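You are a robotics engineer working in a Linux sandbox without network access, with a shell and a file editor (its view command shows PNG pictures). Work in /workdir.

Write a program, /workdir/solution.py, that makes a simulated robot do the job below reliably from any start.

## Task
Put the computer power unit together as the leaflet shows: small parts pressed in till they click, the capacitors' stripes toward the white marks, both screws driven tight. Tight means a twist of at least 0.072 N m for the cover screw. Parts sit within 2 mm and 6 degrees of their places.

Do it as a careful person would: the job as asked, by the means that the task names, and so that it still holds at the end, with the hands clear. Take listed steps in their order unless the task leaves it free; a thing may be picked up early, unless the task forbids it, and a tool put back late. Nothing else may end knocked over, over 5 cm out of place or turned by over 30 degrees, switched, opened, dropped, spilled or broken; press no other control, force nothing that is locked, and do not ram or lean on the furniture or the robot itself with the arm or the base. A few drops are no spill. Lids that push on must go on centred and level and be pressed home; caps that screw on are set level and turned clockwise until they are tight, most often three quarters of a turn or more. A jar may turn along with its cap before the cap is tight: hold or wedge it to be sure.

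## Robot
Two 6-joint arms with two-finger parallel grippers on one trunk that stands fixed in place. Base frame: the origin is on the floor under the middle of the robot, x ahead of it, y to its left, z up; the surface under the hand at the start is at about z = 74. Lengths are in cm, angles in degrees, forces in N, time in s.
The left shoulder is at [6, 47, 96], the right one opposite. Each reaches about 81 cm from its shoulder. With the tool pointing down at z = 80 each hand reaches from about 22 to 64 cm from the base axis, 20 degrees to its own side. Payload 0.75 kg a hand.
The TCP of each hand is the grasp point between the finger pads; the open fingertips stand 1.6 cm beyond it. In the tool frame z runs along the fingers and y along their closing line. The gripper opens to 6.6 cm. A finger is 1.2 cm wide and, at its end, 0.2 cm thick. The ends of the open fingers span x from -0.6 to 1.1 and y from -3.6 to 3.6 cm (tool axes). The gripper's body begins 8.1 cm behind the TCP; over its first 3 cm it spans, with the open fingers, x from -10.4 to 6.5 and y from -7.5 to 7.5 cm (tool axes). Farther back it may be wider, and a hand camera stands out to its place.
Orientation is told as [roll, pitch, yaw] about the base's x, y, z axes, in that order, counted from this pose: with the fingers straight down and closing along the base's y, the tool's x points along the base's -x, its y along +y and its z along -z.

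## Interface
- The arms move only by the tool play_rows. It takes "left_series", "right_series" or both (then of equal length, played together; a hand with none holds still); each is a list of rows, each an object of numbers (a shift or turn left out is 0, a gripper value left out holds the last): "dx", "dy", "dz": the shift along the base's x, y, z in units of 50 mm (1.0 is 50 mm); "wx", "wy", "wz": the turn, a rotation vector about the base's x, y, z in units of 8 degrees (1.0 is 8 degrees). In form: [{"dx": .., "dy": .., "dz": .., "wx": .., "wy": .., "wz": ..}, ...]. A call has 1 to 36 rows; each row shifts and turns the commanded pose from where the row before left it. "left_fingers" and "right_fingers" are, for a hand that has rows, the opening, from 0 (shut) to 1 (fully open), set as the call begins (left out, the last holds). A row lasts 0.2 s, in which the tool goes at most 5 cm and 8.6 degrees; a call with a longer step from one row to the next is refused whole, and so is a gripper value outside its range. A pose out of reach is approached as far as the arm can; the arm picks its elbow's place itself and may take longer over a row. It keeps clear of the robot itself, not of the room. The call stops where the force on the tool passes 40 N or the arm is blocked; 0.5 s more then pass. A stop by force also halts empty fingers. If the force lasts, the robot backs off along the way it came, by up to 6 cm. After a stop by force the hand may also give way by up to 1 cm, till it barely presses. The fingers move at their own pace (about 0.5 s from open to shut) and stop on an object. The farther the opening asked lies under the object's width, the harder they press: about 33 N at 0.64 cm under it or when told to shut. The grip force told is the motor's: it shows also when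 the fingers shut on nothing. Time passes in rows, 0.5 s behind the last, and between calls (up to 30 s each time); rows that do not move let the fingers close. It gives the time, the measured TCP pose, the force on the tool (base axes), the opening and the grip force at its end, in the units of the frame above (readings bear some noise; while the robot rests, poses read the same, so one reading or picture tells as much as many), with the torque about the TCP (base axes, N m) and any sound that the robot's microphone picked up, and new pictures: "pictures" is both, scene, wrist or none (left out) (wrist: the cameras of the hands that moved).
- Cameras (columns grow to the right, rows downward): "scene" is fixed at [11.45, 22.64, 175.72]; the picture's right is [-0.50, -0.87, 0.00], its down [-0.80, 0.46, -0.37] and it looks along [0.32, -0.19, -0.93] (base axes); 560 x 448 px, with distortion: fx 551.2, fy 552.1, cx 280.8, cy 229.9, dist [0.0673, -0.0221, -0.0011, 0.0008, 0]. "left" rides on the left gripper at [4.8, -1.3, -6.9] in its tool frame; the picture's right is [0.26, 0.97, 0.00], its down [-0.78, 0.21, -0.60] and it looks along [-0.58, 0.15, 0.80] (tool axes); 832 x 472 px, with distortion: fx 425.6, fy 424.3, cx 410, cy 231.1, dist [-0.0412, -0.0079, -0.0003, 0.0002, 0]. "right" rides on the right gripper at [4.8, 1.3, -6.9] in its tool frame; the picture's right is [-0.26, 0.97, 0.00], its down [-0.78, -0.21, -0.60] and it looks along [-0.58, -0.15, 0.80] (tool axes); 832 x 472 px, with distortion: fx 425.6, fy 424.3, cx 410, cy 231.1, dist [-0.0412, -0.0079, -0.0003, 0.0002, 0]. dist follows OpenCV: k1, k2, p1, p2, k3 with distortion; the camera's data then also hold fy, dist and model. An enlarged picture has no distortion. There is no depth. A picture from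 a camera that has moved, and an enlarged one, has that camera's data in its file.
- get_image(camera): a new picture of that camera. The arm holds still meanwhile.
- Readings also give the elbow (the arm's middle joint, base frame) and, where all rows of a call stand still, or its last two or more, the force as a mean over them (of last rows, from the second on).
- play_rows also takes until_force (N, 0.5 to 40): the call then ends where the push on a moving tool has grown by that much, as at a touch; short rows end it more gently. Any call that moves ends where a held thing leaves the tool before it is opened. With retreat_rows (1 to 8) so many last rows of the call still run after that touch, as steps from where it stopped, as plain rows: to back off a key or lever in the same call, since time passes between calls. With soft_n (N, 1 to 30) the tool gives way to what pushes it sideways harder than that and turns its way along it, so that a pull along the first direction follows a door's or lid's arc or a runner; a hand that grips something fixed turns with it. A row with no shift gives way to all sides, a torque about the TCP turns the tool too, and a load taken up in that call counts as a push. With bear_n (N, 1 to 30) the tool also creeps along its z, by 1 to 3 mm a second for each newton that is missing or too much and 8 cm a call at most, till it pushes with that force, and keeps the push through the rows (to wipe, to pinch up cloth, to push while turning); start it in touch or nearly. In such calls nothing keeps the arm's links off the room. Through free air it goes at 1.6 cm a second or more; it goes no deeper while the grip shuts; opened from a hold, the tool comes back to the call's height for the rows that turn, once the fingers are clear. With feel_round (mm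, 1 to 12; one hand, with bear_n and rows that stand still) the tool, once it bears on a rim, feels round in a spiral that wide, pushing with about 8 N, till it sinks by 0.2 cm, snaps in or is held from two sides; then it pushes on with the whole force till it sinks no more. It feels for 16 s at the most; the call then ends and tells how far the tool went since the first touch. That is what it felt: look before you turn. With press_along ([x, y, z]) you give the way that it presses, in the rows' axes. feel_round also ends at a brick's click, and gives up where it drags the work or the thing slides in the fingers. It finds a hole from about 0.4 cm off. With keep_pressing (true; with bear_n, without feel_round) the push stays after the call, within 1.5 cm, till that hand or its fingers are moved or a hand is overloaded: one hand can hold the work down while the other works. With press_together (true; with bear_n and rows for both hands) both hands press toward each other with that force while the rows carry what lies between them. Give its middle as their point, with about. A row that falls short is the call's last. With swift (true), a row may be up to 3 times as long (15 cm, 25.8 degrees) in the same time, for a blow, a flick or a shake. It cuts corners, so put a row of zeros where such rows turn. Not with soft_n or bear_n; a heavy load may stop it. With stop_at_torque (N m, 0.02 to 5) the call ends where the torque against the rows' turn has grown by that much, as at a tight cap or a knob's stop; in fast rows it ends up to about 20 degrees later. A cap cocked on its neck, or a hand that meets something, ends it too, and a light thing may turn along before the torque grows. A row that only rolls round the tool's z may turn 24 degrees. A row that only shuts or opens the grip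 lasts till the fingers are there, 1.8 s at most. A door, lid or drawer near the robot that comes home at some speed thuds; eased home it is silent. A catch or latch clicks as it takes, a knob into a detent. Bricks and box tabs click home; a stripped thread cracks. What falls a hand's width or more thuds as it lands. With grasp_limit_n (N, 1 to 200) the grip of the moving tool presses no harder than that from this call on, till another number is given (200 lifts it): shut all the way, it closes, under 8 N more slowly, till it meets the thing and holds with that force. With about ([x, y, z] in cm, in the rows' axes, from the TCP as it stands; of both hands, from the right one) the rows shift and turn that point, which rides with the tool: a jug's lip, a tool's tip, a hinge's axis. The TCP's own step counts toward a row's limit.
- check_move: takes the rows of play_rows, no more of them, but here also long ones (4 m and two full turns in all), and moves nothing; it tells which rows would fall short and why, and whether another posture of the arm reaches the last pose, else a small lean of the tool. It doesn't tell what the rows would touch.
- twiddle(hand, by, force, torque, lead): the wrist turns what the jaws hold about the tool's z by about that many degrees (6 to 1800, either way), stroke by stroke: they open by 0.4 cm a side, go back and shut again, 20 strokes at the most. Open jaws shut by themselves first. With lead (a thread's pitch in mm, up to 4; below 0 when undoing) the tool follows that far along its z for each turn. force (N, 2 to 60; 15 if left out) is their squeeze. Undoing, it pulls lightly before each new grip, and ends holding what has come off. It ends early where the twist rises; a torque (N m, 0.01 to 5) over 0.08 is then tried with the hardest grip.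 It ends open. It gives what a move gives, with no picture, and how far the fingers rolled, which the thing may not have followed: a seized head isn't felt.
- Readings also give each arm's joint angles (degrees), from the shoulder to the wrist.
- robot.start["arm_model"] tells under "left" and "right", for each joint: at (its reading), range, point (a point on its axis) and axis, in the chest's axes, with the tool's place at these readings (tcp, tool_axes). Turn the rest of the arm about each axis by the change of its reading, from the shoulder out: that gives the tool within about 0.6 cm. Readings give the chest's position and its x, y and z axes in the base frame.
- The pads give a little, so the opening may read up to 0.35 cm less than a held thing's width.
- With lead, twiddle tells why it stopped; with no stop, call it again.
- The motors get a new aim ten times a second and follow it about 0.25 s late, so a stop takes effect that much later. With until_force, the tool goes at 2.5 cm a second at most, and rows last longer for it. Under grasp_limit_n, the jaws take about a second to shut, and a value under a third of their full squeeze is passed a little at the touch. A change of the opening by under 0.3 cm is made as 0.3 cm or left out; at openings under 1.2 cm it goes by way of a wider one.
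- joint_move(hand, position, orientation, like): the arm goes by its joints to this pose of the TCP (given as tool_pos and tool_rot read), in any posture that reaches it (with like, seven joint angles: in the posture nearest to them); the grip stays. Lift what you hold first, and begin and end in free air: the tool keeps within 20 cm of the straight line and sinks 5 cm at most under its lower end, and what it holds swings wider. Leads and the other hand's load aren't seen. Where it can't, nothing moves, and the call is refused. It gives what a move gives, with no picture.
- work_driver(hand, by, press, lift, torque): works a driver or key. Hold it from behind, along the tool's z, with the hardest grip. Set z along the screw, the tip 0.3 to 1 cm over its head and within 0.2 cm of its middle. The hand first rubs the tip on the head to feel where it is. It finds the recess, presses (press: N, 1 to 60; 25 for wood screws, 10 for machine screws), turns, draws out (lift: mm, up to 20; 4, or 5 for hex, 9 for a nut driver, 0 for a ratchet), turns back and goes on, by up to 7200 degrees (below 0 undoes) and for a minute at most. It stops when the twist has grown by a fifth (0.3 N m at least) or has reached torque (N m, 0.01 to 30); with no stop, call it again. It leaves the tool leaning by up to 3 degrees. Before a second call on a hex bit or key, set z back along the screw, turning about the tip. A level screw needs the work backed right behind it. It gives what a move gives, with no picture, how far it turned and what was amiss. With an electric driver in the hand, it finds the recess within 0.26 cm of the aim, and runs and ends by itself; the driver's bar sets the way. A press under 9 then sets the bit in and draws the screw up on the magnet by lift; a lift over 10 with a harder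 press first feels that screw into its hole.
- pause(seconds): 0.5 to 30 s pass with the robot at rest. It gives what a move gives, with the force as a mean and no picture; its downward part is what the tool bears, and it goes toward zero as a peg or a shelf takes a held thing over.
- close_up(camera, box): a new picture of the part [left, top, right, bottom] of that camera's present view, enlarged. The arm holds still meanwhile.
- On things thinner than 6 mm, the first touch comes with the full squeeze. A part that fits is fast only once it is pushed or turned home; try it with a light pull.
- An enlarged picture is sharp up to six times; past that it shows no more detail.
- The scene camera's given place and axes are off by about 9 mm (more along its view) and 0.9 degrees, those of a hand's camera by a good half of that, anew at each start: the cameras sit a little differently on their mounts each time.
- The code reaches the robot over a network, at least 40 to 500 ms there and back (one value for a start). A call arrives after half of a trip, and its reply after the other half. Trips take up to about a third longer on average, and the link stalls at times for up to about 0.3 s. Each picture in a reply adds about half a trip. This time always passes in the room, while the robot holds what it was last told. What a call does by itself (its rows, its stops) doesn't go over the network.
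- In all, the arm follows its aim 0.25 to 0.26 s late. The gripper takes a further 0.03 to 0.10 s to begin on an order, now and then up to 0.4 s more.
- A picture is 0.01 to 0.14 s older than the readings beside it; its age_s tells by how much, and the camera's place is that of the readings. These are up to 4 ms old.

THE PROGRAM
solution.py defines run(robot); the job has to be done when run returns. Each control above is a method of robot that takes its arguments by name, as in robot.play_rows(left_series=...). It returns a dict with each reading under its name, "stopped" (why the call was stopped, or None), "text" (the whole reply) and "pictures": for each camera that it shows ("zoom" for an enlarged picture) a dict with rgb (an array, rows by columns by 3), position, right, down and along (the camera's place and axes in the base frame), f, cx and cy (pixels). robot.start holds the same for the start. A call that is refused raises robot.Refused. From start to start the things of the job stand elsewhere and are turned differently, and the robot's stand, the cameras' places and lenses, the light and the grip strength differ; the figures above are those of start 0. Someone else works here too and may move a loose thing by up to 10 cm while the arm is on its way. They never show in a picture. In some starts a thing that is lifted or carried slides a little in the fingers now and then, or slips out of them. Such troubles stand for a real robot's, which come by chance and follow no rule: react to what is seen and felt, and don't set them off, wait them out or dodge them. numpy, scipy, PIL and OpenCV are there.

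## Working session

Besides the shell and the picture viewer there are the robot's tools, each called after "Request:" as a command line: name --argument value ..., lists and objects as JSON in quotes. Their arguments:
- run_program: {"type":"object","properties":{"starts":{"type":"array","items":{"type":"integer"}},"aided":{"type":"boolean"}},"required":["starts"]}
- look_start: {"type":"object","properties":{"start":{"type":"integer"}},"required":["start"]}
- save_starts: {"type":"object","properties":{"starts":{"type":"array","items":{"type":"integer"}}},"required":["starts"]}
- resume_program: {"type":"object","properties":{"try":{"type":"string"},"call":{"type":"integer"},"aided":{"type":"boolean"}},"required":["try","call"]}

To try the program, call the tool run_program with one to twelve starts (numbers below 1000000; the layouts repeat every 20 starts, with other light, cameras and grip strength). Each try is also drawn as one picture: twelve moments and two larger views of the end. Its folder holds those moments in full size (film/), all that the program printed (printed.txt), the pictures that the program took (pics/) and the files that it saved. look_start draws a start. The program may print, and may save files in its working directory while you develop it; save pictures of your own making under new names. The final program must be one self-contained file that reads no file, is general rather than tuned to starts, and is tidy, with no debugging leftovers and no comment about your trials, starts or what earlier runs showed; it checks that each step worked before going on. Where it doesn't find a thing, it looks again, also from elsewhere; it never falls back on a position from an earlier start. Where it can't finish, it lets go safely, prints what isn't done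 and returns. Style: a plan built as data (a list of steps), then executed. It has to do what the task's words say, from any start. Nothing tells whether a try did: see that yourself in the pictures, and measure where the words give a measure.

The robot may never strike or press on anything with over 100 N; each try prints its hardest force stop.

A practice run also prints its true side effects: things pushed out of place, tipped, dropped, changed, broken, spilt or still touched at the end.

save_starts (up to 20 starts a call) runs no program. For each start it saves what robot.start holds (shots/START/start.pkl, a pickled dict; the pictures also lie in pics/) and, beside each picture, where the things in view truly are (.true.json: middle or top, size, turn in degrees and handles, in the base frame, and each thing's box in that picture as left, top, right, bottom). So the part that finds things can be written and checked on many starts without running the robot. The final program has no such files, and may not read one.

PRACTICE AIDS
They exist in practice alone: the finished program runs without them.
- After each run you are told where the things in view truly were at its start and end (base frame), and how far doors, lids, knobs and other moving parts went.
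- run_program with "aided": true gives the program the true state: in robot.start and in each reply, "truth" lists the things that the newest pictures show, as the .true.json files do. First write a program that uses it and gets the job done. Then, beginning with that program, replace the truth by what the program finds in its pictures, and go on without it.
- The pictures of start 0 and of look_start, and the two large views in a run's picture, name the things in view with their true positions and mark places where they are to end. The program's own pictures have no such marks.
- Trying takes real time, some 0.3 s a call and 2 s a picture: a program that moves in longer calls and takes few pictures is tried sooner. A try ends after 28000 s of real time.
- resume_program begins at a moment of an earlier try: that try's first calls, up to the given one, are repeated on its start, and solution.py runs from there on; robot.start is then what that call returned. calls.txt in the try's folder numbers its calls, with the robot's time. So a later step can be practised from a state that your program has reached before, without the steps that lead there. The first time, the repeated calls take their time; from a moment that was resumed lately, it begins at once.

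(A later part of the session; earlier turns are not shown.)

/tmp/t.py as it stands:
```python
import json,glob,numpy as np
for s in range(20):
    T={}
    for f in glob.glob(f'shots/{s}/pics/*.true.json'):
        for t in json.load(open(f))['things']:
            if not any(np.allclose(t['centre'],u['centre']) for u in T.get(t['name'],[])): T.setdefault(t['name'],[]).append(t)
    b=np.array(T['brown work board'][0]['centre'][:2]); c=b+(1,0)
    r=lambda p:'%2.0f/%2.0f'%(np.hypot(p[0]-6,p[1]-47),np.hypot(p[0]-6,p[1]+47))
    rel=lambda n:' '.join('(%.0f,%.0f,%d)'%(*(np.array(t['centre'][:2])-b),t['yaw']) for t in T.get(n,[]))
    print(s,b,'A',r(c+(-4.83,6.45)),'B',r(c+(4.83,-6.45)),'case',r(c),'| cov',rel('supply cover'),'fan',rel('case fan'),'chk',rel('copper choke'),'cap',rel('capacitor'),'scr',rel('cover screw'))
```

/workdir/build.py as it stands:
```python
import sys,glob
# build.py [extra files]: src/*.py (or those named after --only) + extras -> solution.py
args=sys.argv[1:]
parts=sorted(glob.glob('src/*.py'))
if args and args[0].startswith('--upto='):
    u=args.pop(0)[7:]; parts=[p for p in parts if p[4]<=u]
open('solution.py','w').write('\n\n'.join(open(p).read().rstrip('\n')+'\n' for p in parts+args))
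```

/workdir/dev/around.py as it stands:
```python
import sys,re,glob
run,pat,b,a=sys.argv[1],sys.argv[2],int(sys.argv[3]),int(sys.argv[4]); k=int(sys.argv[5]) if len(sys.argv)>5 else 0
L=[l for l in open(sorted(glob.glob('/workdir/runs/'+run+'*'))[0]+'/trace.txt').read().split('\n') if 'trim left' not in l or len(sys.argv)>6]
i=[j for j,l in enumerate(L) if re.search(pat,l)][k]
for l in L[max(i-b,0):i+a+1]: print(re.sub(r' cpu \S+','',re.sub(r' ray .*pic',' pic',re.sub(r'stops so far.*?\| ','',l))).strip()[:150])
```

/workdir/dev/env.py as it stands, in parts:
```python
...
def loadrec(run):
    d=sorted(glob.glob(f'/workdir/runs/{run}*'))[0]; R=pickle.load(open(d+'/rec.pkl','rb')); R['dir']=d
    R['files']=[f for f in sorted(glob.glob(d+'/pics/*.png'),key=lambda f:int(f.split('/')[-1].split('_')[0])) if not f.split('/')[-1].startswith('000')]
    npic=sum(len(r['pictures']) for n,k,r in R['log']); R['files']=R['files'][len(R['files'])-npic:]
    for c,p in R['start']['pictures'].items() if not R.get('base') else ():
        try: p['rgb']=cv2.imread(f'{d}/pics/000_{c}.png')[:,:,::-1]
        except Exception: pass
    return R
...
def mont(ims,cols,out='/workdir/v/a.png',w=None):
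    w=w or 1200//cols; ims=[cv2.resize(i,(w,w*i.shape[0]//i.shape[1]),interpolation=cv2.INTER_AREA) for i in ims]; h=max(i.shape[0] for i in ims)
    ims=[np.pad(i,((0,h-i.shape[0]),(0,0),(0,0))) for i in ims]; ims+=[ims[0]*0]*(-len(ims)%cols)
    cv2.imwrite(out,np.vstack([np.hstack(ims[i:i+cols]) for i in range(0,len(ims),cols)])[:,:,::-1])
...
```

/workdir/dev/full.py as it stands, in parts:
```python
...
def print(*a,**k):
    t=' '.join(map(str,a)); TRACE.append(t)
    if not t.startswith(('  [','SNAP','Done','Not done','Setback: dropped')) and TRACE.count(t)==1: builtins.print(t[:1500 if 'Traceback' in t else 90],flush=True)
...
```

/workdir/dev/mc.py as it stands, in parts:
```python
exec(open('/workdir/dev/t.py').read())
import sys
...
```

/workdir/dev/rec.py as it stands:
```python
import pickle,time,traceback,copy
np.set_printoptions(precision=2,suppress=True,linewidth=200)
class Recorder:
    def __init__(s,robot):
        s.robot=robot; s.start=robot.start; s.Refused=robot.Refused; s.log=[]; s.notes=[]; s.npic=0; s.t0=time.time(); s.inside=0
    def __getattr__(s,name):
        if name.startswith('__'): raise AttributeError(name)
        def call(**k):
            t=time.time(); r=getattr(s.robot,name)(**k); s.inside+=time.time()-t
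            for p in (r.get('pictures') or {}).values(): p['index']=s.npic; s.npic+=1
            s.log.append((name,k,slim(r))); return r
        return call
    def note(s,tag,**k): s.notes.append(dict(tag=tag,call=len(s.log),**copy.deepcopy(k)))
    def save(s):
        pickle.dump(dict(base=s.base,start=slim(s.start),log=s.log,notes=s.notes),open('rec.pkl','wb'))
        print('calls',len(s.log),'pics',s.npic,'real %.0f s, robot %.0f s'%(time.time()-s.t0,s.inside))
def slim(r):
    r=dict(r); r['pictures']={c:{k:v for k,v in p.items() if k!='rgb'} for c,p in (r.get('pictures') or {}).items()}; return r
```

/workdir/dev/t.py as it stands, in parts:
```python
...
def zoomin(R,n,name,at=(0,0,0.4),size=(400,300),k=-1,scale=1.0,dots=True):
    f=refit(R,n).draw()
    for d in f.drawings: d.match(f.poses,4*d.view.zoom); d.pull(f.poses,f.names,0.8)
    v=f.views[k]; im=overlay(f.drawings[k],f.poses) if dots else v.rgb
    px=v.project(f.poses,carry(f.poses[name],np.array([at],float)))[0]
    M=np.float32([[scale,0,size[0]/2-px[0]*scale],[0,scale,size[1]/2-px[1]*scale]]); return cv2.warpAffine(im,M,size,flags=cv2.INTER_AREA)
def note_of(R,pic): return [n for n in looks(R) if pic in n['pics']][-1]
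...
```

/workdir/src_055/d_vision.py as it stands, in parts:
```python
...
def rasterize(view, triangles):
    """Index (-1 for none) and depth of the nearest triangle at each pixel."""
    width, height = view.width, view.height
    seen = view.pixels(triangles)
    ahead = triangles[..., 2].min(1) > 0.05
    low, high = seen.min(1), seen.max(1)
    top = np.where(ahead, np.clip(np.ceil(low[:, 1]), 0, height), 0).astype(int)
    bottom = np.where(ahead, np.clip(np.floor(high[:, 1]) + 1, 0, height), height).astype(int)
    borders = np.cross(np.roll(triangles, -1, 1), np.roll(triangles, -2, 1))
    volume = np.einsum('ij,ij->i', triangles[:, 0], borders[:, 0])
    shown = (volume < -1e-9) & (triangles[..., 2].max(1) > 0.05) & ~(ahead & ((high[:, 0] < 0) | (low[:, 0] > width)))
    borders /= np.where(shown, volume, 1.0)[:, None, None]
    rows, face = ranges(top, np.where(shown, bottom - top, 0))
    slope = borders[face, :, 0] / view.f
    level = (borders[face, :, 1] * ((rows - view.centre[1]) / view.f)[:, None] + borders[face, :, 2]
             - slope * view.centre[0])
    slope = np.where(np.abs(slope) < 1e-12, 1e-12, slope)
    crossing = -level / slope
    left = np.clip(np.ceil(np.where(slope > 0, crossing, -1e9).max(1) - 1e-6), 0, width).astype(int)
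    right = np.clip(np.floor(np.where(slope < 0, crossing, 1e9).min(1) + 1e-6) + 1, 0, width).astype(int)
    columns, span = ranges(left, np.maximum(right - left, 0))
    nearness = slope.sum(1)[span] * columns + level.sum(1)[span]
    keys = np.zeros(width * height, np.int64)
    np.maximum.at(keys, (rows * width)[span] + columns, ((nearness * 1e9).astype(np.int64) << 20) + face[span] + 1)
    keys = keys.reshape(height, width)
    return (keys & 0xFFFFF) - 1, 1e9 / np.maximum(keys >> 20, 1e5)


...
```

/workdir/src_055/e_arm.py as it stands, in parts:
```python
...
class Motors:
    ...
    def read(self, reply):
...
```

View /workdir/runs/055_start96/film.png

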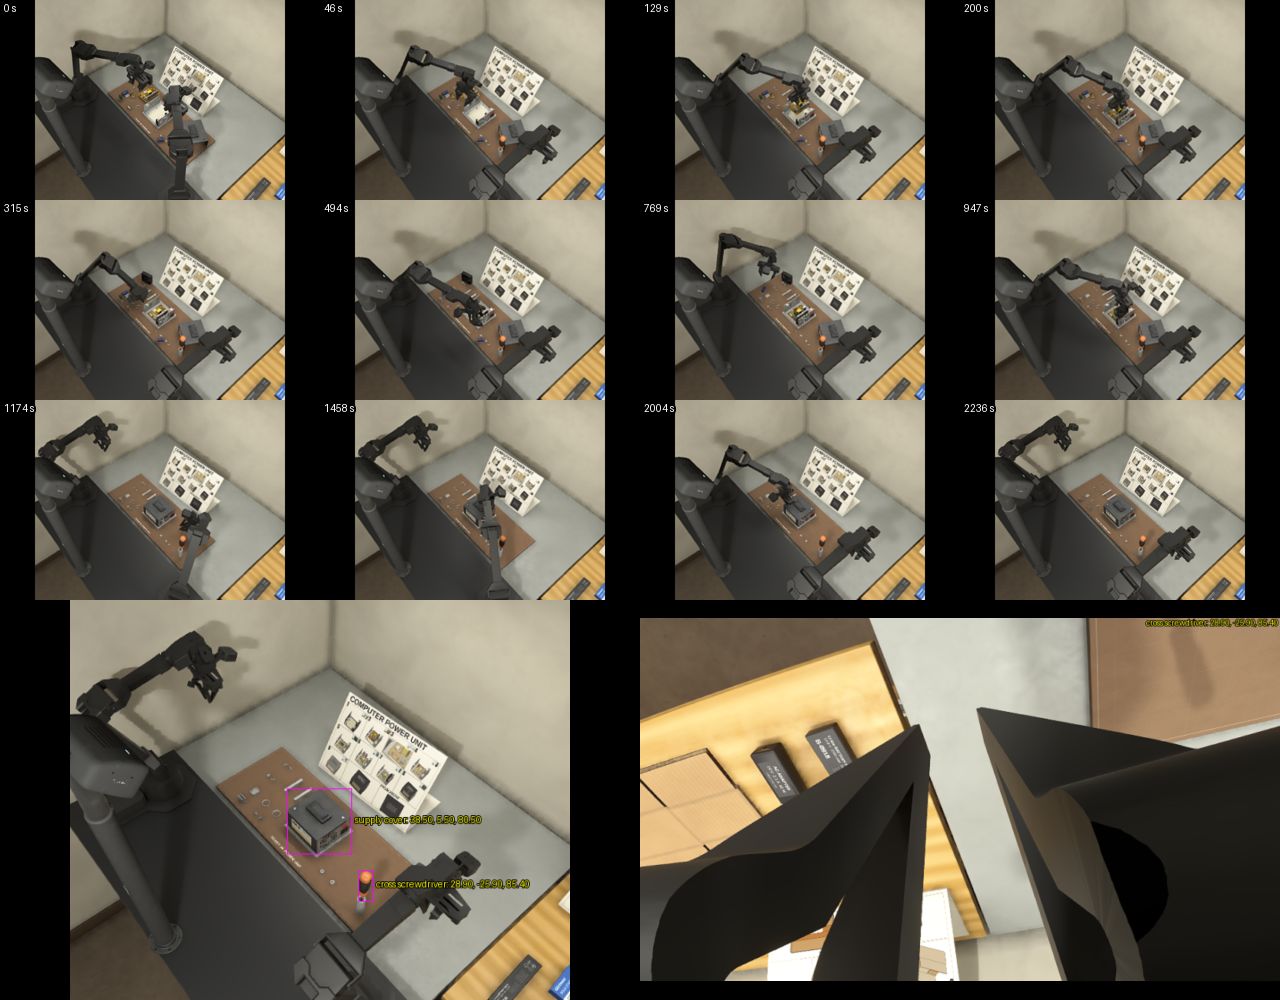

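```bash
cd /workdir && export OMP_NUM_THREADS=1 OPENBLAS_NUM_THREADS=1 && python3 dev/mk.py && tail -5 runs/055_start96/trace.txt
```

```text
  [1157 t2227] look lz reg 0.82/82 pic 50
  [1158 t2230] turned 2798
SNAP s12 call 1158
Done: set the second screw in its hole and run it down.
calls 248 pics 51 real 892 s, robot 846 s
```

Request:
run_program --starts '[105,106,107,108,109,110,111,112,113,114,116,117]'

```text
start 105: the program ran to its end; ended at 3562 s after 1588 calls; force stops 0; side effects: none; picture: runs/056_start105/film.png
truly, at the start (base frame, cm): supply board middle [53.5, 17.6, 78.6], turned -90.0 degrees; case fan middle [50.9, 33.6, 79.2], turned -121.0 degrees; supply cover middle [52.7, -22.7, 79.8], turned -78.0 degrees; ceramic fuse middle [36.0, 17.5, 76.3], turned -90.0 degrees; copper choke middle [38.1, 6.1, 75.8], turned -46.0 degrees; control card middle [36.0, 27.0, 77.8], turned -90.0 degrees; capacitor middle [42.1, 32.8, 76.3], turned -177.0 degrees; capacitor middle [35.7, 1.5, 76.3], turned 126.0 degrees; cover screw middle [35.7, 10.1, 75.5], turned 67.0 degrees; cover screw middle [43.0, -10.9, 75.5], turned -112.0 degrees; cross screwdriver middle [38.8, -30.9, 85.4], turned -115.0 degrees; steel supply case middle [48.5, 0.4, 79.3], turned -90.0 degrees; brown work board middle [47.5, 0.5, 78.3], turned -90.0 degrees
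truly, at the end (base frame, cm): case fan middle [46.4, -5.6, 79.4], turned -90.0 degrees; supply cover middle [48.5, 0.5, 80.5], turned 90.0 degrees; cover screw middle [43.7, 6.9, 83.3], turned -157.0 degrees; cover screw middle [53.3, -5.9, 83.3], turned -67.0 degrees; cross screwdriver middle [38.9, -30.8, 85.4], turned -108.0 degrees
Setback: the left hand was stopped on its way.
Setback: the left hand was stopped short of its goal.
calls 1588 pics 333 real 5001 s, robot 4742 s

start 106: the program ran to its end; ended at 3794 s after 1857 calls; force stops 0; side effects: none; picture: runs/056_start106/film.png
truly, at the start (base frame, cm): supply board middle [43.5, 17.6, 78.6], turned -90.0 degrees; case fan middle [47.5, 34.8, 79.2], turned -138.0 degrees; supply cover middle [42.5, -19.0, 79.8], turned -90.0 degrees; ceramic fuse middle [26.0, 17.5, 76.3], turned -90.0 degrees; copper choke middle [31.9, 32.5, 75.8], turned -83.0 degrees; control card middle [26.0, 27.0, 77.8], turned -90.0 degrees; capacitor middle [43.6, 10.5, 76.3], turned -108.0 degrees; capacitor middle [50.6, -2.2, 76.3], turned -45.0 degrees; steel supply case middle [38.5, 0.4, 79.3], turned -90.0 degrees; cross screwdriver middle [28.8, -30.9, 85.4], turned -115.0 degrees; brown work board middle [37.5, 0.5, 78.3], turned -90.0 degrees; power unit leaflet middle [64.9, -9.3, 87.3], turned -91.0 degrees
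truly, at the end (base frame, cm): supply cover middle [38.5, 0.5, 80.5], turned -90.0 degrees; cover screw middle [43.3, -5.9, 83.3], turned -121.0 degrees; cross screwdriver middle [28.6, -30.6, 85.4], turned -93.0 degrees
Setback: the fan is not where it was.
Setback: the screw 1 has slid in the fingers.
calls 1857 pics 424 real 5399 s, robot 5023 s

start 107: the program ran to its end; ended at 3534 s after 1597 calls; force stops 1, the hardest at 40 N; side effects: none; picture: runs/056_start107/film.png
truly, at the start (base frame, cm): supply board middle [43.5, 17.6, 78.6], turned -90.0 degrees; case fan middle [32.2, 37.4, 79.2], turned 116.0 degrees; supply cover middle [43.7, -20.3, 79.8], turned 88.0 degrees; ceramic fuse middle [26.0, 17.5, 76.3], turned -90.0 degrees; copper choke middle [41.7, 31.6, 75.8], turned 78.0 degrees; control card middle [26.0, 27.0, 77.8], turned -90.0 degrees; capacitor middle [50.8, 0.8, 76.3], turned 128.0 degrees; capacitor middle [26.5, -8.0, 76.3], turned -51.0 degrees; cover screw middle [30.7, -24.4, 75.5], turned -160.0 degrees; cover screw middle [27.8, -2.5, 75.5], turned -134.0 degrees; cross screwdriver middle [28.8, -30.9, 85.4], turned -115.0 degrees; steel supply case middle [38.5, 0.4, 79.3], turned -90.0 degrees; brown work board middle [37.5, 0.5, 78.3], turned -90.0 degrees
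truly, at the end (base frame, cm): supply cover middle [38.6, 0.5, 80.5], turned 90.0 degrees; cover screw middle [33.8, 6.9, 83.3], turned 11.0 degrees; cover screw middle [43.4, -5.9, 83.3], turned 14.0 degrees; cross screwdriver middle [28.5, -30.5, 85.4], turned -91.0 degrees
calls 1597 pics 367 real 5072 s, robot 4690 s

start 108: the program ran to its end; ended at 2263 s after 1505 calls; force stops 1, the hardest at 47 N; side effects: none; picture: runs/056_start108/film.png
truly, at the start (base frame, cm): supply board middle [53.5, 17.6, 78.6], turned -90.0 degrees; case fan middle [59.5, 25.3, 79.2], turned -94.0 degrees; supply cover middle [52.6, -28.7, 79.8], turned -8.0 degrees; ceramic fuse middle [36.0, 17.5, 76.3], turned -90.0 degrees; copper choke middle [34.1, -1.3, 75.8], turned -50.0 degrees; control card middle [36.0, 27.0, 77.8], turned -90.0 degrees; capacitor middle [38.0, -6.0, 76.3], turned 120.0 degrees; cover screw middle [37.3, -2.7, 75.5], turned 145.0 degrees; cover screw middle [40.3, 11.5, 75.5], turned -148.0 degrees; cross screwdriver middle [38.8, -30.9, 85.4], turned -114.0 degrees; steel supply case middle [48.5, 0.4, 79.3], turned -90.0 degrees; brown work board middle [47.5, 0.5, 78.3], turned -90.0 degrees
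truly, at the end (base frame, cm): case fan middle [46.2, -5.4, 79.4], turned -90.0 degrees; supply cover middle [48.5, 0.5, 80.5], turned 90.0 degrees; cover screw middle [37.2, -2.6, 75.5], turned 144.0 degrees; cross screwdriver middle [38.8, -30.9, 85.4], turned -115.0 degrees
Setback: the capacitor 2 has slid in the fingers.
Setback: the screw 1 is not where it was.
Setback: the screw 1 is not to be found.
Setback: the left hand was stopped on its way.
Could not set the first screw in its hole and run it down: the screw 1 is not to be found.
calls 1505 pics 521 real 2927 s, robot 2559 s

start 109: the program ran to its end; ended at 3125 s after 1587 calls; force stops 0; side effects: none; picture: runs/056_start109/film.png
truly, at the start (base frame, cm): supply board middle [53.5, 17.6, 78.6], turned -90.0 degrees; case fan middle [51.4, 34.7, 79.2], turned -159.0 degrees; supply cover middle [54.4, -25.4, 79.8], turned -90.0 degrees; ceramic fuse middle [36.0, 17.5, 76.3], turned -90.0 degrees; copper choke middle [43.3, 29.9, 75.8], turned 142.0 degrees; control card middle [36.0, 27.0, 77.8], turned -90.0 degrees; capacitor middle [34.0, 34.7, 76.3], turned 161.0 degrees; capacitor middle [44.3, 21.7, 76.3], turned -12.0 degrees; cover screw middle [41.6, -27.0, 75.5], turned -56.0 degrees; cover screw middle [34.8, -3.8, 75.5], turned -161.0 degrees; cross screwdriver middle [38.8, -30.9, 85.4], turned -114.0 degrees; steel supply case middle [48.5, 0.4, 79.3], turned -90.0 degrees; brown work board middle [47.5, 0.5, 78.3], turned -90.0 degrees; power unit leaflet middle [77.4, 8.6, 87.3], turned -87.0 degrees
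truly, at the end (base frame, cm): case fan middle [46.3, -5.6, 79.4], turned -90.0 degrees; supply cover middle [48.5, 0.4, 80.5], turned 90.0 degrees; cross screwdriver middle [38.7, -30.7, 85.4], turned -98.0 degrees
calls 1587 pics 348 real 4721 s, robot 4442 s

start 110: the program ran to its end; ended at 3224 s after 1740 calls; force stops 0; side effects: none; picture: runs/056_start110/film.png
truly, at the start (base frame, cm): supply board middle [48.5, 22.6, 78.6], turned -90.0 degrees; case fan middle [33.2, 38.1, 79.2], turned 67.0 degrees; supply cover middle [47.5, -14.0, 79.8], turned -90.0 degrees; ceramic fuse middle [31.0, 22.5, 76.3], turned -90.0 degrees; copper choke middle [55.7, 33.3, 75.8], turned 145.0 degrees; control card middle [31.0, 32.0, 77.8], turned -90.0 degrees; capacitor middle [33.4, -4.5, 76.3], turned -128.0 degrees; capacitor middle [55.2, -0.6, 76.3], turned -39.0 degrees; cover screw middle [37.7, -9.8, 75.5], turned -28.0 degrees; cross screwdriver middle [33.8, -25.9, 85.4], turned -115.0 degrees; steel supply case middle [43.5, 5.4, 79.3], turned -90.0 degrees; brown work board middle [42.5, 5.5, 78.3], turned -90.0 degrees; power unit leaflet middle [72.3, 3.2, 87.3], turned -91.0 degrees
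truly, at the end (base frame, cm): case fan middle [41.3, -0.6, 79.4], turned -90.0 degrees; supply cover middle [43.5, 5.5, 80.5], turned -90.0 degrees; cross screwdriver middle [33.3, -25.9, 85.4], turned -42.0 degrees
calls 1740 pics 362 real 4989 s, robot 4674 s

start 111: the program ran to its end; ended at 2431 s after 1305 calls; force stops 0; side effects: none; picture: runs/056_start111/film.png
truly, at the start (base frame, cm): supply board middle [43.5, 27.6, 78.6], turned -90.0 degrees; case fan middle [52.0, 39.8, 79.2], turned 3.0 degrees; supply cover middle [42.5, -9.0, 79.8], turned -90.0 degrees; copper choke middle [41.5, 44.1, 75.8], turned -170.0 degrees; control card middle [26.0, 37.0, 77.8], turned -90.0 degrees; capacitor middle [26.4, 42.1, 76.3], turned 83.0 degrees; capacitor middle [46.7, 46.3, 76.3], turned -99.0 degrees; cover screw middle [29.2, 16.6, 75.5], turned 60.0 degrees; cover screw middle [35.5, -18.4, 75.5], turned 143.0 degrees; steel supply case middle [38.5, 10.4, 79.3], turned -90.0 degrees; cross screwdriver middle [28.8, -20.9, 85.4], turned -115.0 degrees; brown work board middle [37.5, 10.5, 78.3], turned -90.0 degrees; power unit leaflet middle [67.1, 13.3, 87.3], turned -85.0 degrees
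truly, at the end (base frame, cm): case fan middle [36.3, 4.4, 79.4], turned -90.0 degrees; supply cover middle [38.5, 10.4, 80.5], turned -90.0 degrees; cross screwdriver middle [28.8, -21.1, 85.4], turned -114.0 degrees; replacement battery middle [46.5, -63.5, 74.9], turned 2.0 degrees
calls 1305 pics 300 real 3914 s, robot 3652 s

start 112: the program ran to its end; ended at 3382 s after 1715 calls; force stops 0; side effects: none; picture: runs/056_start112/film.png
truly, at the start (base frame, cm): supply board middle [53.5, 17.6, 78.6], turned -90.0 degrees; case fan middle [52.7, 37.8, 79.2], turned 86.0 degrees; supply cover middle [52.5, -19.0, 79.8], turned -90.0 degrees; ceramic fuse middle [36.0, 17.5, 76.3], turned -90.0 degrees; copper choke middle [38.0, 6.5, 75.8], turned 85.0 degrees; control card middle [36.0, 27.0, 77.8], turned -90.0 degrees; capacitor middle [44.2, 34.4, 76.3], turned 72.0 degrees; capacitor middle [35.5, 1.0, 76.3], turned 13.0 degrees; cover screw middle [35.4, -24.0, 75.5], turned -102.0 degrees; cross screwdriver middle [38.8, -30.9, 85.4], turned -115.0 degrees; steel supply case middle [48.5, 0.4, 79.3], turned -90.0 degrees; brown work board middle [47.5, 0.5, 78.3], turned -90.0 degrees; power unit leaflet middle [76.0, -11.0, 87.3], turned -85.0 degrees
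truly, at the end (base frame, cm): supply board middle [48.5, 1.0, 78.3], turned -90.0 degrees; case fan middle [46.3, -5.6, 79.4], turned -90.0 degrees; supply cover middle [48.5, 0.5, 80.5], turned -90.0 degrees; cover screw middle [53.3, -6.0, 83.3], turned -77.0 degrees; cross screwdriver middle [38.7, -30.7, 85.4], turned -104.0 degrees
Setback: the capacitor 1 is not where it was.
calls 1715 pics 389 real 4989 s, robot 4639 s

start 113: the program ran to its end; ended at 3378 s after 1629 calls; force stops 0; side effects: none; picture: runs/056_start113/film.png
truly, at the start (base frame, cm): supply board middle [43.5, 17.6, 78.6], turned -90.0 degrees; case fan middle [34.4, 36.6, 79.2], turned 103.0 degrees; supply cover middle [42.5, -19.0, 79.8], turned -90.0 degrees; ceramic fuse middle [26.0, 17.5, 76.3], turned -90.0 degrees; copper choke middle [41.2, 35.5, 75.8], turned -150.0 degrees; control card middle [26.0, 27.0, 77.8], turned -90.0 degrees; capacitor middle [37.9, 31.2, 76.3], turned -62.0 degrees; capacitor middle [25.8, 2.9, 76.3], turned -95.0 degrees; cover screw middle [26.4, -2.8, 75.5], turned 168.0 degrees; cover screw middle [25.7, -23.2, 75.5], turned 82.0 degrees; steel supply case middle [38.5, 0.4, 79.3], turned -90.0 degrees; cross screwdriver middle [28.8, -30.9, 85.4], turned -115.0 degrees; brown work board middle [37.5, 0.5, 78.3], turned -90.0 degrees
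truly, at the end (base frame, cm): case fan middle [36.2, -5.5, 79.4], turned -90.0 degrees; supply cover middle [38.5, 0.5, 80.5], turned -90.0 degrees; cover screw middle [43.3, -5.9, 83.3], turned 1.0 degrees; cross screwdriver middle [28.8, -30.8, 85.4], turned -94.0 degrees
Setback: the capacitor 1 is not where it was.
calls 1629 pics 371 real 4914 s, robot 4583 s

start 114: the program ran to its end; ended at 3097 s after 1613 calls; force stops 0; side effects: none; picture: runs/056_start114/film.png
truly, at the start (base frame, cm): supply board middle [38.5, 22.6, 78.6], turned -90.0 degrees; case fan middle [35.0, 43.4, 79.2], turned -110.0 degrees; supply cover middle [37.6, -22.3, 79.8], turned 70.0 degrees; copper choke middle [30.8, 33.1, 75.8], turned -151.0 degrees; control card middle [21.0, 32.0, 77.8], turned -90.0 degrees; capacitor middle [23.2, 11.6, 76.3], turned 134.0 degrees; capacitor middle [22.7, 6.8, 76.3], turned 139.0 degrees; cover screw middle [44.0, 4.8, 75.5], turned -98.0 degrees; cross screwdriver middle [23.8, -25.9, 85.4], turned -115.0 degrees; steel supply case middle [33.5, 5.4, 79.3], turned -90.0 degrees; brown work board middle [32.5, 5.5, 78.3], turned -90.0 degrees; power unit leaflet middle [61.2, 6.4, 87.3], turned -86.0 degrees
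truly, at the end (base frame, cm): case fan middle [31.3, -0.5, 79.4], turned -90.0 degrees; supply cover middle [33.6, 5.5, 80.5], turned -90.0 degrees; cross screwdriver middle [23.7, -25.7, 85.4], turned -132.0 degrees; replacement battery middle [41.5, -68.5, 74.9], turned 2.0 degrees
Setback: the driver has slid in the fingers.
calls 1613 pics 381 real 4537 s, robot 4129 s

start 116: the program ran to its end; ended at 2689 s after 1371 calls; force stops 0; side effects: none; picture: runs/056_start116/film.png
truly, at the start (base frame, cm): supply board middle [43.5, 22.6, 78.6], turned -90.0 degrees; case fan middle [50.7, 33.7, 79.2], turned -164.0 degrees; supply cover middle [42.5, -21.8, 79.8], turned -118.0 degrees; ceramic fuse middle [26.0, 22.5, 76.3], turned -90.0 degrees; copper choke middle [34.4, 29.4, 75.8], turned -91.0 degrees; control card middle [26.0, 32.0, 77.8], turned -90.0 degrees; capacitor middle [26.2, -10.4, 76.3], turned 51.0 degrees; capacitor middle [31.6, 34.7, 76.3], turned 85.0 degrees; cover screw middle [28.0, -15.6, 75.5], turned -163.0 degrees; cover screw middle [27.9, -3.0, 75.5], turned -163.0 degrees; cross screwdriver middle [28.8, -25.9, 85.4], turned -115.0 degrees; steel supply case middle [38.5, 5.4, 79.3], turned -90.0 degrees; brown work board middle [37.5, 5.5, 78.3], turned -90.0 degrees; power unit leaflet middle [68.0, 7.4, 87.3], turned -86.0 degrees
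truly, at the end (base frame, cm): supply cover middle [38.5, 5.5, 80.5], turned 89.0 degrees; cover screw middle [33.8, 11.9, 83.3], turned -57.0 degrees; cover screw middle [43.3, -1.0, 83.3], turned 48.0 degrees; cross screwdriver middle [28.4, -26.1, 85.4], turned -63.0 degrees; replacement battery middle [46.5, -68.5, 74.9], turned 2.0 degrees
calls 1371 pics 320 real 4193 s, robot 3872 s

start 117: the program ran to its end; ended at 2534 s after 1465 calls; force stops 2, the hardest at 42 N; side effects: none; picture: runs/056_start117/film.png
truly, at the start (base frame, cm): supply board middle [53.5, 17.6, 78.6], turned -90.0 degrees; case fan middle [60.7, 34.7, 79.2], turned 128.0 degrees; supply cover middle [52.5, -19.0, 79.8], turned -90.0 degrees; ceramic fuse middle [36.0, 17.5, 76.3], turned -90.0 degrees; copper choke middle [44.1, 30.1, 75.8], turned 158.0 degrees; control card middle [36.0, 27.0, 77.8], turned -90.0 degrees; capacitor middle [60.2, 8.2, 76.3], turned 35.0 degrees; capacitor middle [52.1, 32.6, 76.3], turned -31.0 degrees; cover screw middle [34.9, -21.4, 75.5], turned -108.0 degrees; cover screw middle [45.4, -28.7, 75.5], turned -36.0 degrees; cross screwdriver middle [38.8, -30.9, 85.4], turned -115.0 degrees; steel supply case middle [48.5, 0.4, 79.3], turned -90.0 degrees; brown work board middle [47.5, 0.5, 78.3], turned -90.0 degrees
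truly, at the end (base frame, cm): supply cover middle [48.4, 0.6, 80.5], turned -90.0 degrees; cover screw middle [53.2, -5.8, 83.3], turned -11.0 degrees; cover screw middle [44.2, 7.2, 84.0], turned -113.0 degrees; cross screwdriver middle [38.8, -30.9, 85.4], turned -116.0 degrees
Setback: the capacitor 2 has not clicked.
Setback: the screw 2 does not sit right.
Setback: the screw 2 does not come up.
Could not set the second screw in its hole and run it down: the screw 2 does not come up.
calls 1465 pics 354 real 3835 s, robot 3525 s
```

```bash
cd /workdir && for r in 105 106 107 108 109 110 111 112 113 114 116 117; do echo "== $r $(grep -c '^Done' runs/056_start$r/trace.txt) done; strokes: $(grep STROKE runs/056_start$r/trace.txt | sed 's/.*STROKE//' | tr -d '\n' | sed 's/np.True_/T/g;s/np.False_/F/g;s/np.int64//g')"; grep -n '^Setback\|^Could\|^Trouble' runs/056_start$r/trace.txt | cut -c1-110; done
```

```text
== 105 16 done; strokes:  (T, (45)) (True, (40))
40:Setback: the left hand was stopped on its way.
380:Setback: the left hand was stopped short of its goal.
== 106 16 done; strokes:  (F, (50)) (True, (30)) (F, (60)) (F, (60)) (True, (30))
309:Setback: the fan is not where it was.
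421:Setback: the screw 1 has slid in the fingers.
== 107 16 done; strokes:  (False, (70)) (T, (20)) (F, (50)) (F, (50)) (True, (15))
== 108 11 done; strokes: 
271:Setback: the capacitor 2 has slid in the fingers.
440:Setback: the screw 1 is not where it was.
510:Setback: the screw 1 is not to be found.
521:Setback: the left hand was stopped on its way.
529:Setback: the screw 1 is not where it was.
597:Setback: the screw 1 is not to be found.
665:Setback: the screw 1 is not to be found.
733:Setback: the screw 1 is not to be found.
734:Could not set the first screw in its hole and run it down: the screw 1 is not to be found.
== 109 16 done; strokes:  (True, (75)) (T, (90))
== 110 16 done; strokes:  (True, (95)) (False, (80)) (T, (50))
== 111 16 done; strokes:  (T, (25)) (True, (25))
== 112 16 done; strokes:  (F, (50)) (T, (10)) (False, (90)) (True, (20))
193:Setback: the capacitor 1 is not where it was.
== 113 16 done; strokes:  (F, (70)) (T, (30)) (F, (60)) (F, (50)) (True, (15))
189:Setback: the capacitor 1 is not where it was.
== 114 16 done; strokes:  (F, (70)) (True, (15)) (T, (75))
669:Setback: the driver has slid in the fingers.
== 116 16 done; strokes:  (True, (30)) (True, (35))
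== 117 12 done; strokes: 
321:Setback: the capacitor 2 has not clicked.
625:Setback: the screw 2 does not sit right.
637:Setback: the screw 2 does not come up.
655:Setback: the screw 2 does not come up.
673:Setback: the screw 2 does not come up.
691:Setback: the screw 2 does not come up.
692:Could not set the second screw in its hole and run it down: the screw 2 does not come up.
```

```bash
cd /workdir && python3 dev/around.py 056_start117 'screw 2 does not sit right' 45 30 | cut -c1-190
```

```text
[1244 t2142] turned 2518
[1245 t2142] look rz reg 0.83/544 pic 289
[1251 t2152] lower left [-0.03 -0.01 -0.25 -0.21 -0.7   0.05] F [-7.2 -5.2  2.9]
[1255 t2165] turned 2623
[1256 t2165] look rz reg 0.82/537 pic 290
[1258 t2169] lower left [-0.13 -0.01 -0.31  0.18  0.3  -0.18] F [-8.5 -5.4  0.8]
[1262 t2181] turned 2728
[1263 t2181] look rz reg 0.82/539 pic 291
[1264 t2184] turned 2728
SNAP s11 call 1264
Done: set the first screw in its hole and run it down.
[1267 t2189] travel right (-0.32 -29.38 19.85|94 -119 5) q [ 28  40  56  -9 110 -51]
[1268 t2189] look rw reg 0.85/258 pic 292
[1269 t2189] look rz reg 0.84/21 screw 2 0.64/58 (-2.26 -28.98 0.14|67 -47 -59) pic 293
[1272 t2203] PLAN screw 2 right lean 22>22 w0.9 final False to (7.56 -28.24 0.22|26 -97 -121)
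[1273 t2210] travel right (-1.68 -29.05 5.42|26 -156 5) q [24 44 76  2 82  4]
[1275 t2210] look rwz reg 0.64/254 screw 2 0.66/76 (-2.27 -28.95 0.14|66 -48 -60) pic 295
[1277 t2213] look rz reg 0.62/165 screw 2 0.72/44 (-2.25 -28.97 0.14|66 -48 -61) pic 296
[1284 t2225] look rz reg 0.00/0 screw 2 0.82/53 (-2.29 -28.98 2.79|65 -47 -61) pic 297
[1284 t2225] picked screw 2 opening 0.78 True slide [ 0.01 -0.05  0.06  1.37 -0.12 -0.01]
[1285 t2233] travel right (7.11 -27.68 4.14|-81 -140 -14) q [15 49 67 21 69 66]
[1287 t2233] look rwz reg 0.83/108 screw 2 0.75/74 (6.56 -28.12 2.47|26 -96 -120) pic 299
[1293 t2243] look rwz reg 0.82/117 screw 2 0.68/71 (6.98 -28.21 0.09|26 -96 -121) pic 301
[1295 t2248] travel right (6.32 -28.52 20.02|-86 -139 -36) q [12 26 78 29 69 65]
[1296 t2248] look rw reg 0.87/178 pic 302
[1297 t2248] look rz reg 0.86/142 screw 2 0.70/49 (6.97 -28.29 0.07|26 -97 -121) pic 303
[1300 t2262] PLAN screw 2 right lean 45>32 w0.9 final True to (-3.86 6.51 8.06|-1 -0 165)
[1301 t2270] travel right (7.13 -26.68 5.79|70 120 -28) q [ 39  51  70 -46  73 118]
[1303 t2270] look rwz reg 0.81/327 screw 2 0.74/58 (7.01 -28.29 0.11|26 -96 -120) pic 305
[1305 t2273] look rz reg 0.90/93 screw 2 0.82/37 (7.03 -28.29 0.10|27 -96 -120) pic 306
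[1315 t2290] look rz reg 0.77/141 screw 2 0.84/47 (6.98 -28.26 2.80|28 -96 -120) pic 307
[1315 t2290] picked screw 2 opening 0.78 True slide [-0.02 -0.08  0.02 -0.12  0.02 -0.  ]
[1316 t2296] travel right (-3.96 5.59 13.43|-124 -96 -37) q [ 52  46  58  16  46 147]
[1318 t2296] look rwz reg 0.71/672 screw 2 0.79/20 (-4.70 6.69 11.19|-1 1 165) pic 309
[1321 t2301] look lw reg 0.75/710 pic 310
[1321 t2301] HELPER 1 way [-0.34  0.82  0.47] dist 38 y [ 0.97 -0.26  0.  ]
[1323 t2301] look rz+ reg 0.78/1129 screw 2 0.87/27 (-4.81 6.63 11.02|-0 4 165) pic 312
[1327 t2306] look rz+ reg 0.79/1105 screw 2 0.87/27 (-4.97 6.37 9.03|-1 -1 165) pic 314
[1339 t2325] touch left [-0.09  0.   -0.17 -0.64  0.22 -0.36] F [-5.6 -7.1  0.2]
[1341 t2325] look rz+ reg 0.79/1078 screw 2 0.90/18 (-4.76 6.45 7.92|0 -1 166) pic 316
[1342 t2327] pressed None clicked 0
[1347 t2331] look rwz+ reg 0.77/1689 screw 2 0.70/56 (-4.32 6.70 7.91|2 1 165) pic 319
[1350 t2345] travel left (-3.41 13.87 19.87|132 111 -14) q [ 36  25  76  13  72 -68]
[1352 t2345] look lwz reg 0.80/1691 screw 2 0.80/31 (-4.29 6.72 7.91|2 1 165) pic 321
[1352 t2345] sits_right False (-4.22 6.77 7.21|2 1 165)
Setback: the screw 2 does not sit right.
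[1354 t2350] travel left (-3.79 8.71 28.63|176 0 36) q [  52   23   65  -17   75 -128]
[1355 t2350] look lw reg 0.78/510 pic 322
[1356 t2350] look lz reg 0.83/674 screw 2 0.88/24 (-4.30 6.70 7.90|1 1 165) pic 323
[1359 t2353] PLAN screw 2 left lean 1>0 w0.9 final True to (-3.89 6.37 8.01|-0 -0 135)
[1360 t2357] travel left (-3.43 6.21 14.34|-143 -109 2) q [ 46  44  53   3  81 -61]
[1362 t2357] look lwz reg 0.84/766 screw 2 0.81/49 (-4.28 6.69 7.90|2 1 165) pic 325
[1364 t2360] look lz reg 0.88/439 screw 2 0.85/25 (-4.28 6.69 7.92|2 1 165) pic 326
[1371 t2373] PLAY left False: stopped in row 7 (left hand): the held thing left the tool; the commanded pose is now the measured one
Setback: the screw 2 does not come up.
[1372 t2374] FORGET screw 2
[1374 t2378] travel left (-4.50 7.44 21.62|-158 -58 -33) q [ 55  39  53 -21  89 -87]
[1376 t2378] look lwz reg 0.76/1584 pic 328
[1378 t2382] travel left (-3.39 13.39 19.86|132 110 -13) q [ 37  26  75  13  72 -68]
[1380 t2382] look lwz reg 0.80/1583 pic 330
[1380 t2382] fallen screw 2 True (-3.26 6.61 7.85|1 2 165) up [0.02 0.02 1.  ]
[1382 t2394] travel left (-3.81 9.02 28.55|-176 -1 -37) q [  52   23   66  -17   75 -128]
[1383 t2394] look lw reg 0.77/538 pic 331
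[1384 t2394] look lz reg 0.81/561 screw 2 0.88/25 (-4.17 6.60 7.74|-0 5 165) pic 332
[1387 t2397] PLAN screw 2 left lean 3>1 w0.9 final True to (-3.96 6.38 8.07|1 -0 -29)
[1389 t2409] travel left (-3.18 6.75 14.40|108 -141 4) q [ 44  41  59   5  76 117]
[1391 t2409] look lwz reg 0.84/1049 screw 2 0.84/38 (-4.16 6.70 7.80|0 6 164) pic 334
[1393 t2412] look lz reg 0.84/621 screw 2 0.87/25 (-4.16 6.71 7.79|0 7 164) pic 335
[1399 t2424] PLAY left False: stopped in row 8 (left hand): the held thing left the tool; the commanded pose is now the measured one
Setback: the screw 2 does not come up.
[1400 t2425] FORGET screw 2
[1402 t2427] travel left (-1.78 7.25 21.73|103 -123 21) q [ 37  32  63  24  72 111]
[1404 t2427] look lwz reg 0.81/1358 pic 337
[1406 t2432] travel left (-7.56 7.09 21.03|-31 174 -22) q [47 23 78  9 64 63]
[1408 t2432] look lwz reg 0.80/1390 pic 339
[1408 t2432] fallen screw 2 True (-4.04 6.28 8.39|38 42 126) up [0.64 0.3  0.71]
```

```bash
cd /workdir && cat dev/t.py | head -80; ls runs/056_start117 | head; ls runs/056_start117/pics | sed -n '312,327p'
```

```text
exec(open('/workdir/dev/off.py').read())
exec(open('/workdir/dev/rec.py').read()); exec(open('/workdir/dev/hooks.py').read())
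def scene_at(run,name):
    R=loadrec(run); n=[n for n in R['notes'] if n['tag']=='snap' and n['name']==name][-1]
    rep=[r for c,k,r in R['log'][:n['call']] if 'left_tool_pos' in r][-1]
    return restore(Fake({'start':rep}),n['state'])
class Frozen(Scene):
    def __init__(s,note):
        s.P=note['poses']; s.arms={k:None for k in SIDES}; s.hold=None
        s.beliefs={n:Belief(n,p,inverse(s.P[p])@s.P[n],spread_of(.1,.1,.1,2,2,2)) for n,p in note['parents'].items()}
    def pose_of(s,n): return s.P[n] if n in SIDES else Scene.pose_of(s,n)
def view_of(R,note,k=0): return View(picof(R,note['pics'][k]),note['side'],note['mount'],finger_bodies(note['side'],note['gape'],True))
def crop(v,poses,p,r=3.0,size=200):
    px=v.project(poses,np.array([p],float))[0]; d=norm(v.camera(poses)[:3,3]-p); h=max(int(r*v.f/d),4)
    M=np.float32([[size/2/h,0,size/2-px[0]*size/2/h],[0,size/2/h,size/2-px[1]*size/2/h]]); return cv2.warpAffine(v.rgb,M,(size,size),flags=cv2.INTER_CUBIC)
def all_pics(R): return [q for n,k,r in R['log'] for q in r['pictures'].values()]
def zooms_after(R,note):
    """enlarged pictures taken right after a look, from the same place"""
    out=[]; 
    for n,k,r in R['log'][note['call']:]:
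        if n!='close_up': break
        out.append(View(picof(R,r['pictures']['zoom']),note['side'],note['mount'],finger_bodies(note['side'],note['gape'],True)))
    return out
def short(T): return '(%.2f %.2f %.2f|%.0f %.0f %.0f)'%(*T[:3,3],*turn_vector(T))
def zoomin(R,n,name,at=(0,0,0.4),size=(400,300),k=-1,scale=1.0,dots=True):
    f=refit(R,n).draw()
    for d in f.drawings: d.match(f.poses,4*d.view.zoom); d.pull(f.poses,f.names,0.8)
    v=f.views[k]; im=overlay(f.drawings[k],f.poses) if dots else v.rgb
    px=v.project(f.poses,carry(f.poses[name],np.array([at],float)))[0]
    M=np.float32([[scale,0,size[0]/2-px[0]*scale],[0,scale,size[1]/2-px[1]*scale]]); return cv2.warpAffine(im,M,size,flags=cv2.INTER_AREA)
def note_of(R,pic): return [n for n in looks(R) if pic in n['pics']][-1]
def scene_after(run,snap,pic):
    """the scene of a snapshot, with poses and readings as of a later look"""
    R=loadrec(run); S=scene_at(run,snap); n=note_of(R,pic); P=n['poses']
    rep=[r for c,k,r in R['log'][:n['call']] if 'left_tool_pos' in r][-1]
    for a in S.arms.values():
        a.read(rep); a.stand=P[a.side]@inverse(a.tool())@a.ends()[0]; a.errors[:6]=0
    S.beliefs={k:Belief(k,p,inverse(P[p])@P[k],spread_of(.1,.1,.1,2,2,2)) for k,p in n['parents'].items()}
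    return R,S
def scene_mid(run,call):
    R=loadrec(run); st=pickle.load(open(R['dir']+'/mid%d.pkl'%call,'rb'))
    rep=[r for c,k,r in R['log'][:call-R.get('base',0)] if 'left_tool_pos' in r][-1]
    return R,restore(Fake({'start':rep}),st)
calls.txt
film
film.png
pics
printed.txt
rec.pkl
solution.py
trace.txt
1504_left.png
1505_zoom.json
1505_zoom.png
1509_left.json
1509_left.png
1510_zoom.json
1510_zoom.png
1513_left.json
1513_left.png
1514_zoom.json
1514_zoom.png
151_zoom.json
151_zoom.png
1520_left.json
1520_left.png
1521_zoom.json
```

```bash
cd /workdir && export OMP_NUM_THREADS=1 OPENBLAS_NUM_THREADS=1 && cat dev/off.py | head -70 && rm -f v/a.png && cat > /tmp/a.py <<'E'
exec(open('/workdir/dev/t.py').read())
R=loadrec('056_start117')
ims=[]
for pic in (313,314,315,316,318,319,321,323):
    try:
        n=note_of(R,pic); k=n['pics'].index(pic)
        ims.append(zoomin(R,n,'screw 2',(0,0,0.9),(320,300),k,1.0,False))
    except Exception as e: print(pic,e)
mont(ims,4)
E
python3 /tmp/a.py
```

```text
exec(open('/workdir/dev/env.py').read())
class Fake:
    def __init__(s,R): s.start=R['start']
def truth_of(R):
    T={}
    for r in [R['start']]+[l[2] for l in R['log']]:
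        for t in r.get('truth') or []:
            if not any(u['centre']==t['centre'] for u in T.get(t['name'],[])): T.setdefault(t['name'],[]).append(t)
    return T
def survey_views(R):
    """yields (scene, arm, tag, picture) in order, with readings set"""
    S=Scene(Fake(R)); notes={n['call']:n for n in R['notes']}
    for i,(name,k,r) in enumerate(R['log']):
        for a in S.arms.values():
            if name=='play_rows' and a.side+'_series' in k: a.read(r)
        if i+1 in notes:
            n=notes[i+1]; a=S.arms[n['side']]
            if n['tag']=='high': a.mount=n['mount']
            yield S,a,n['tag'],picof(R,r['pictures'][a.side])
def register(S,a,pic,R):
    own=View(pic,'base',a.reading@a.mount); p=R['start']['pictures']['scene']; sc=View(p,'base',camera_pose(p))
    v=View(pic,a.side,a.mount,finger_bodies(a.side,a.opening,True)); out=[]
    for stand in (inverse(locate_bench([own])),inverse(locate_bench([own,sc])),S.arms['left'].ends()[0]):
        a.stand=stand
        f=S.fit(a,[v]); f.search(a.side,a.belief().spread,(16,8,4)).refine(12,8,5,4); out.append((f.support()[0],stand,f))
        if out[-1][0]>0.68: break
    _,a.stand,f=max(out,key=lambda o:o[0]); return f
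KIND={'supply cover':'cover','case fan':'fan','capacitor':'capacitor','copper choke':'choke','cover screw':'screw'}
```

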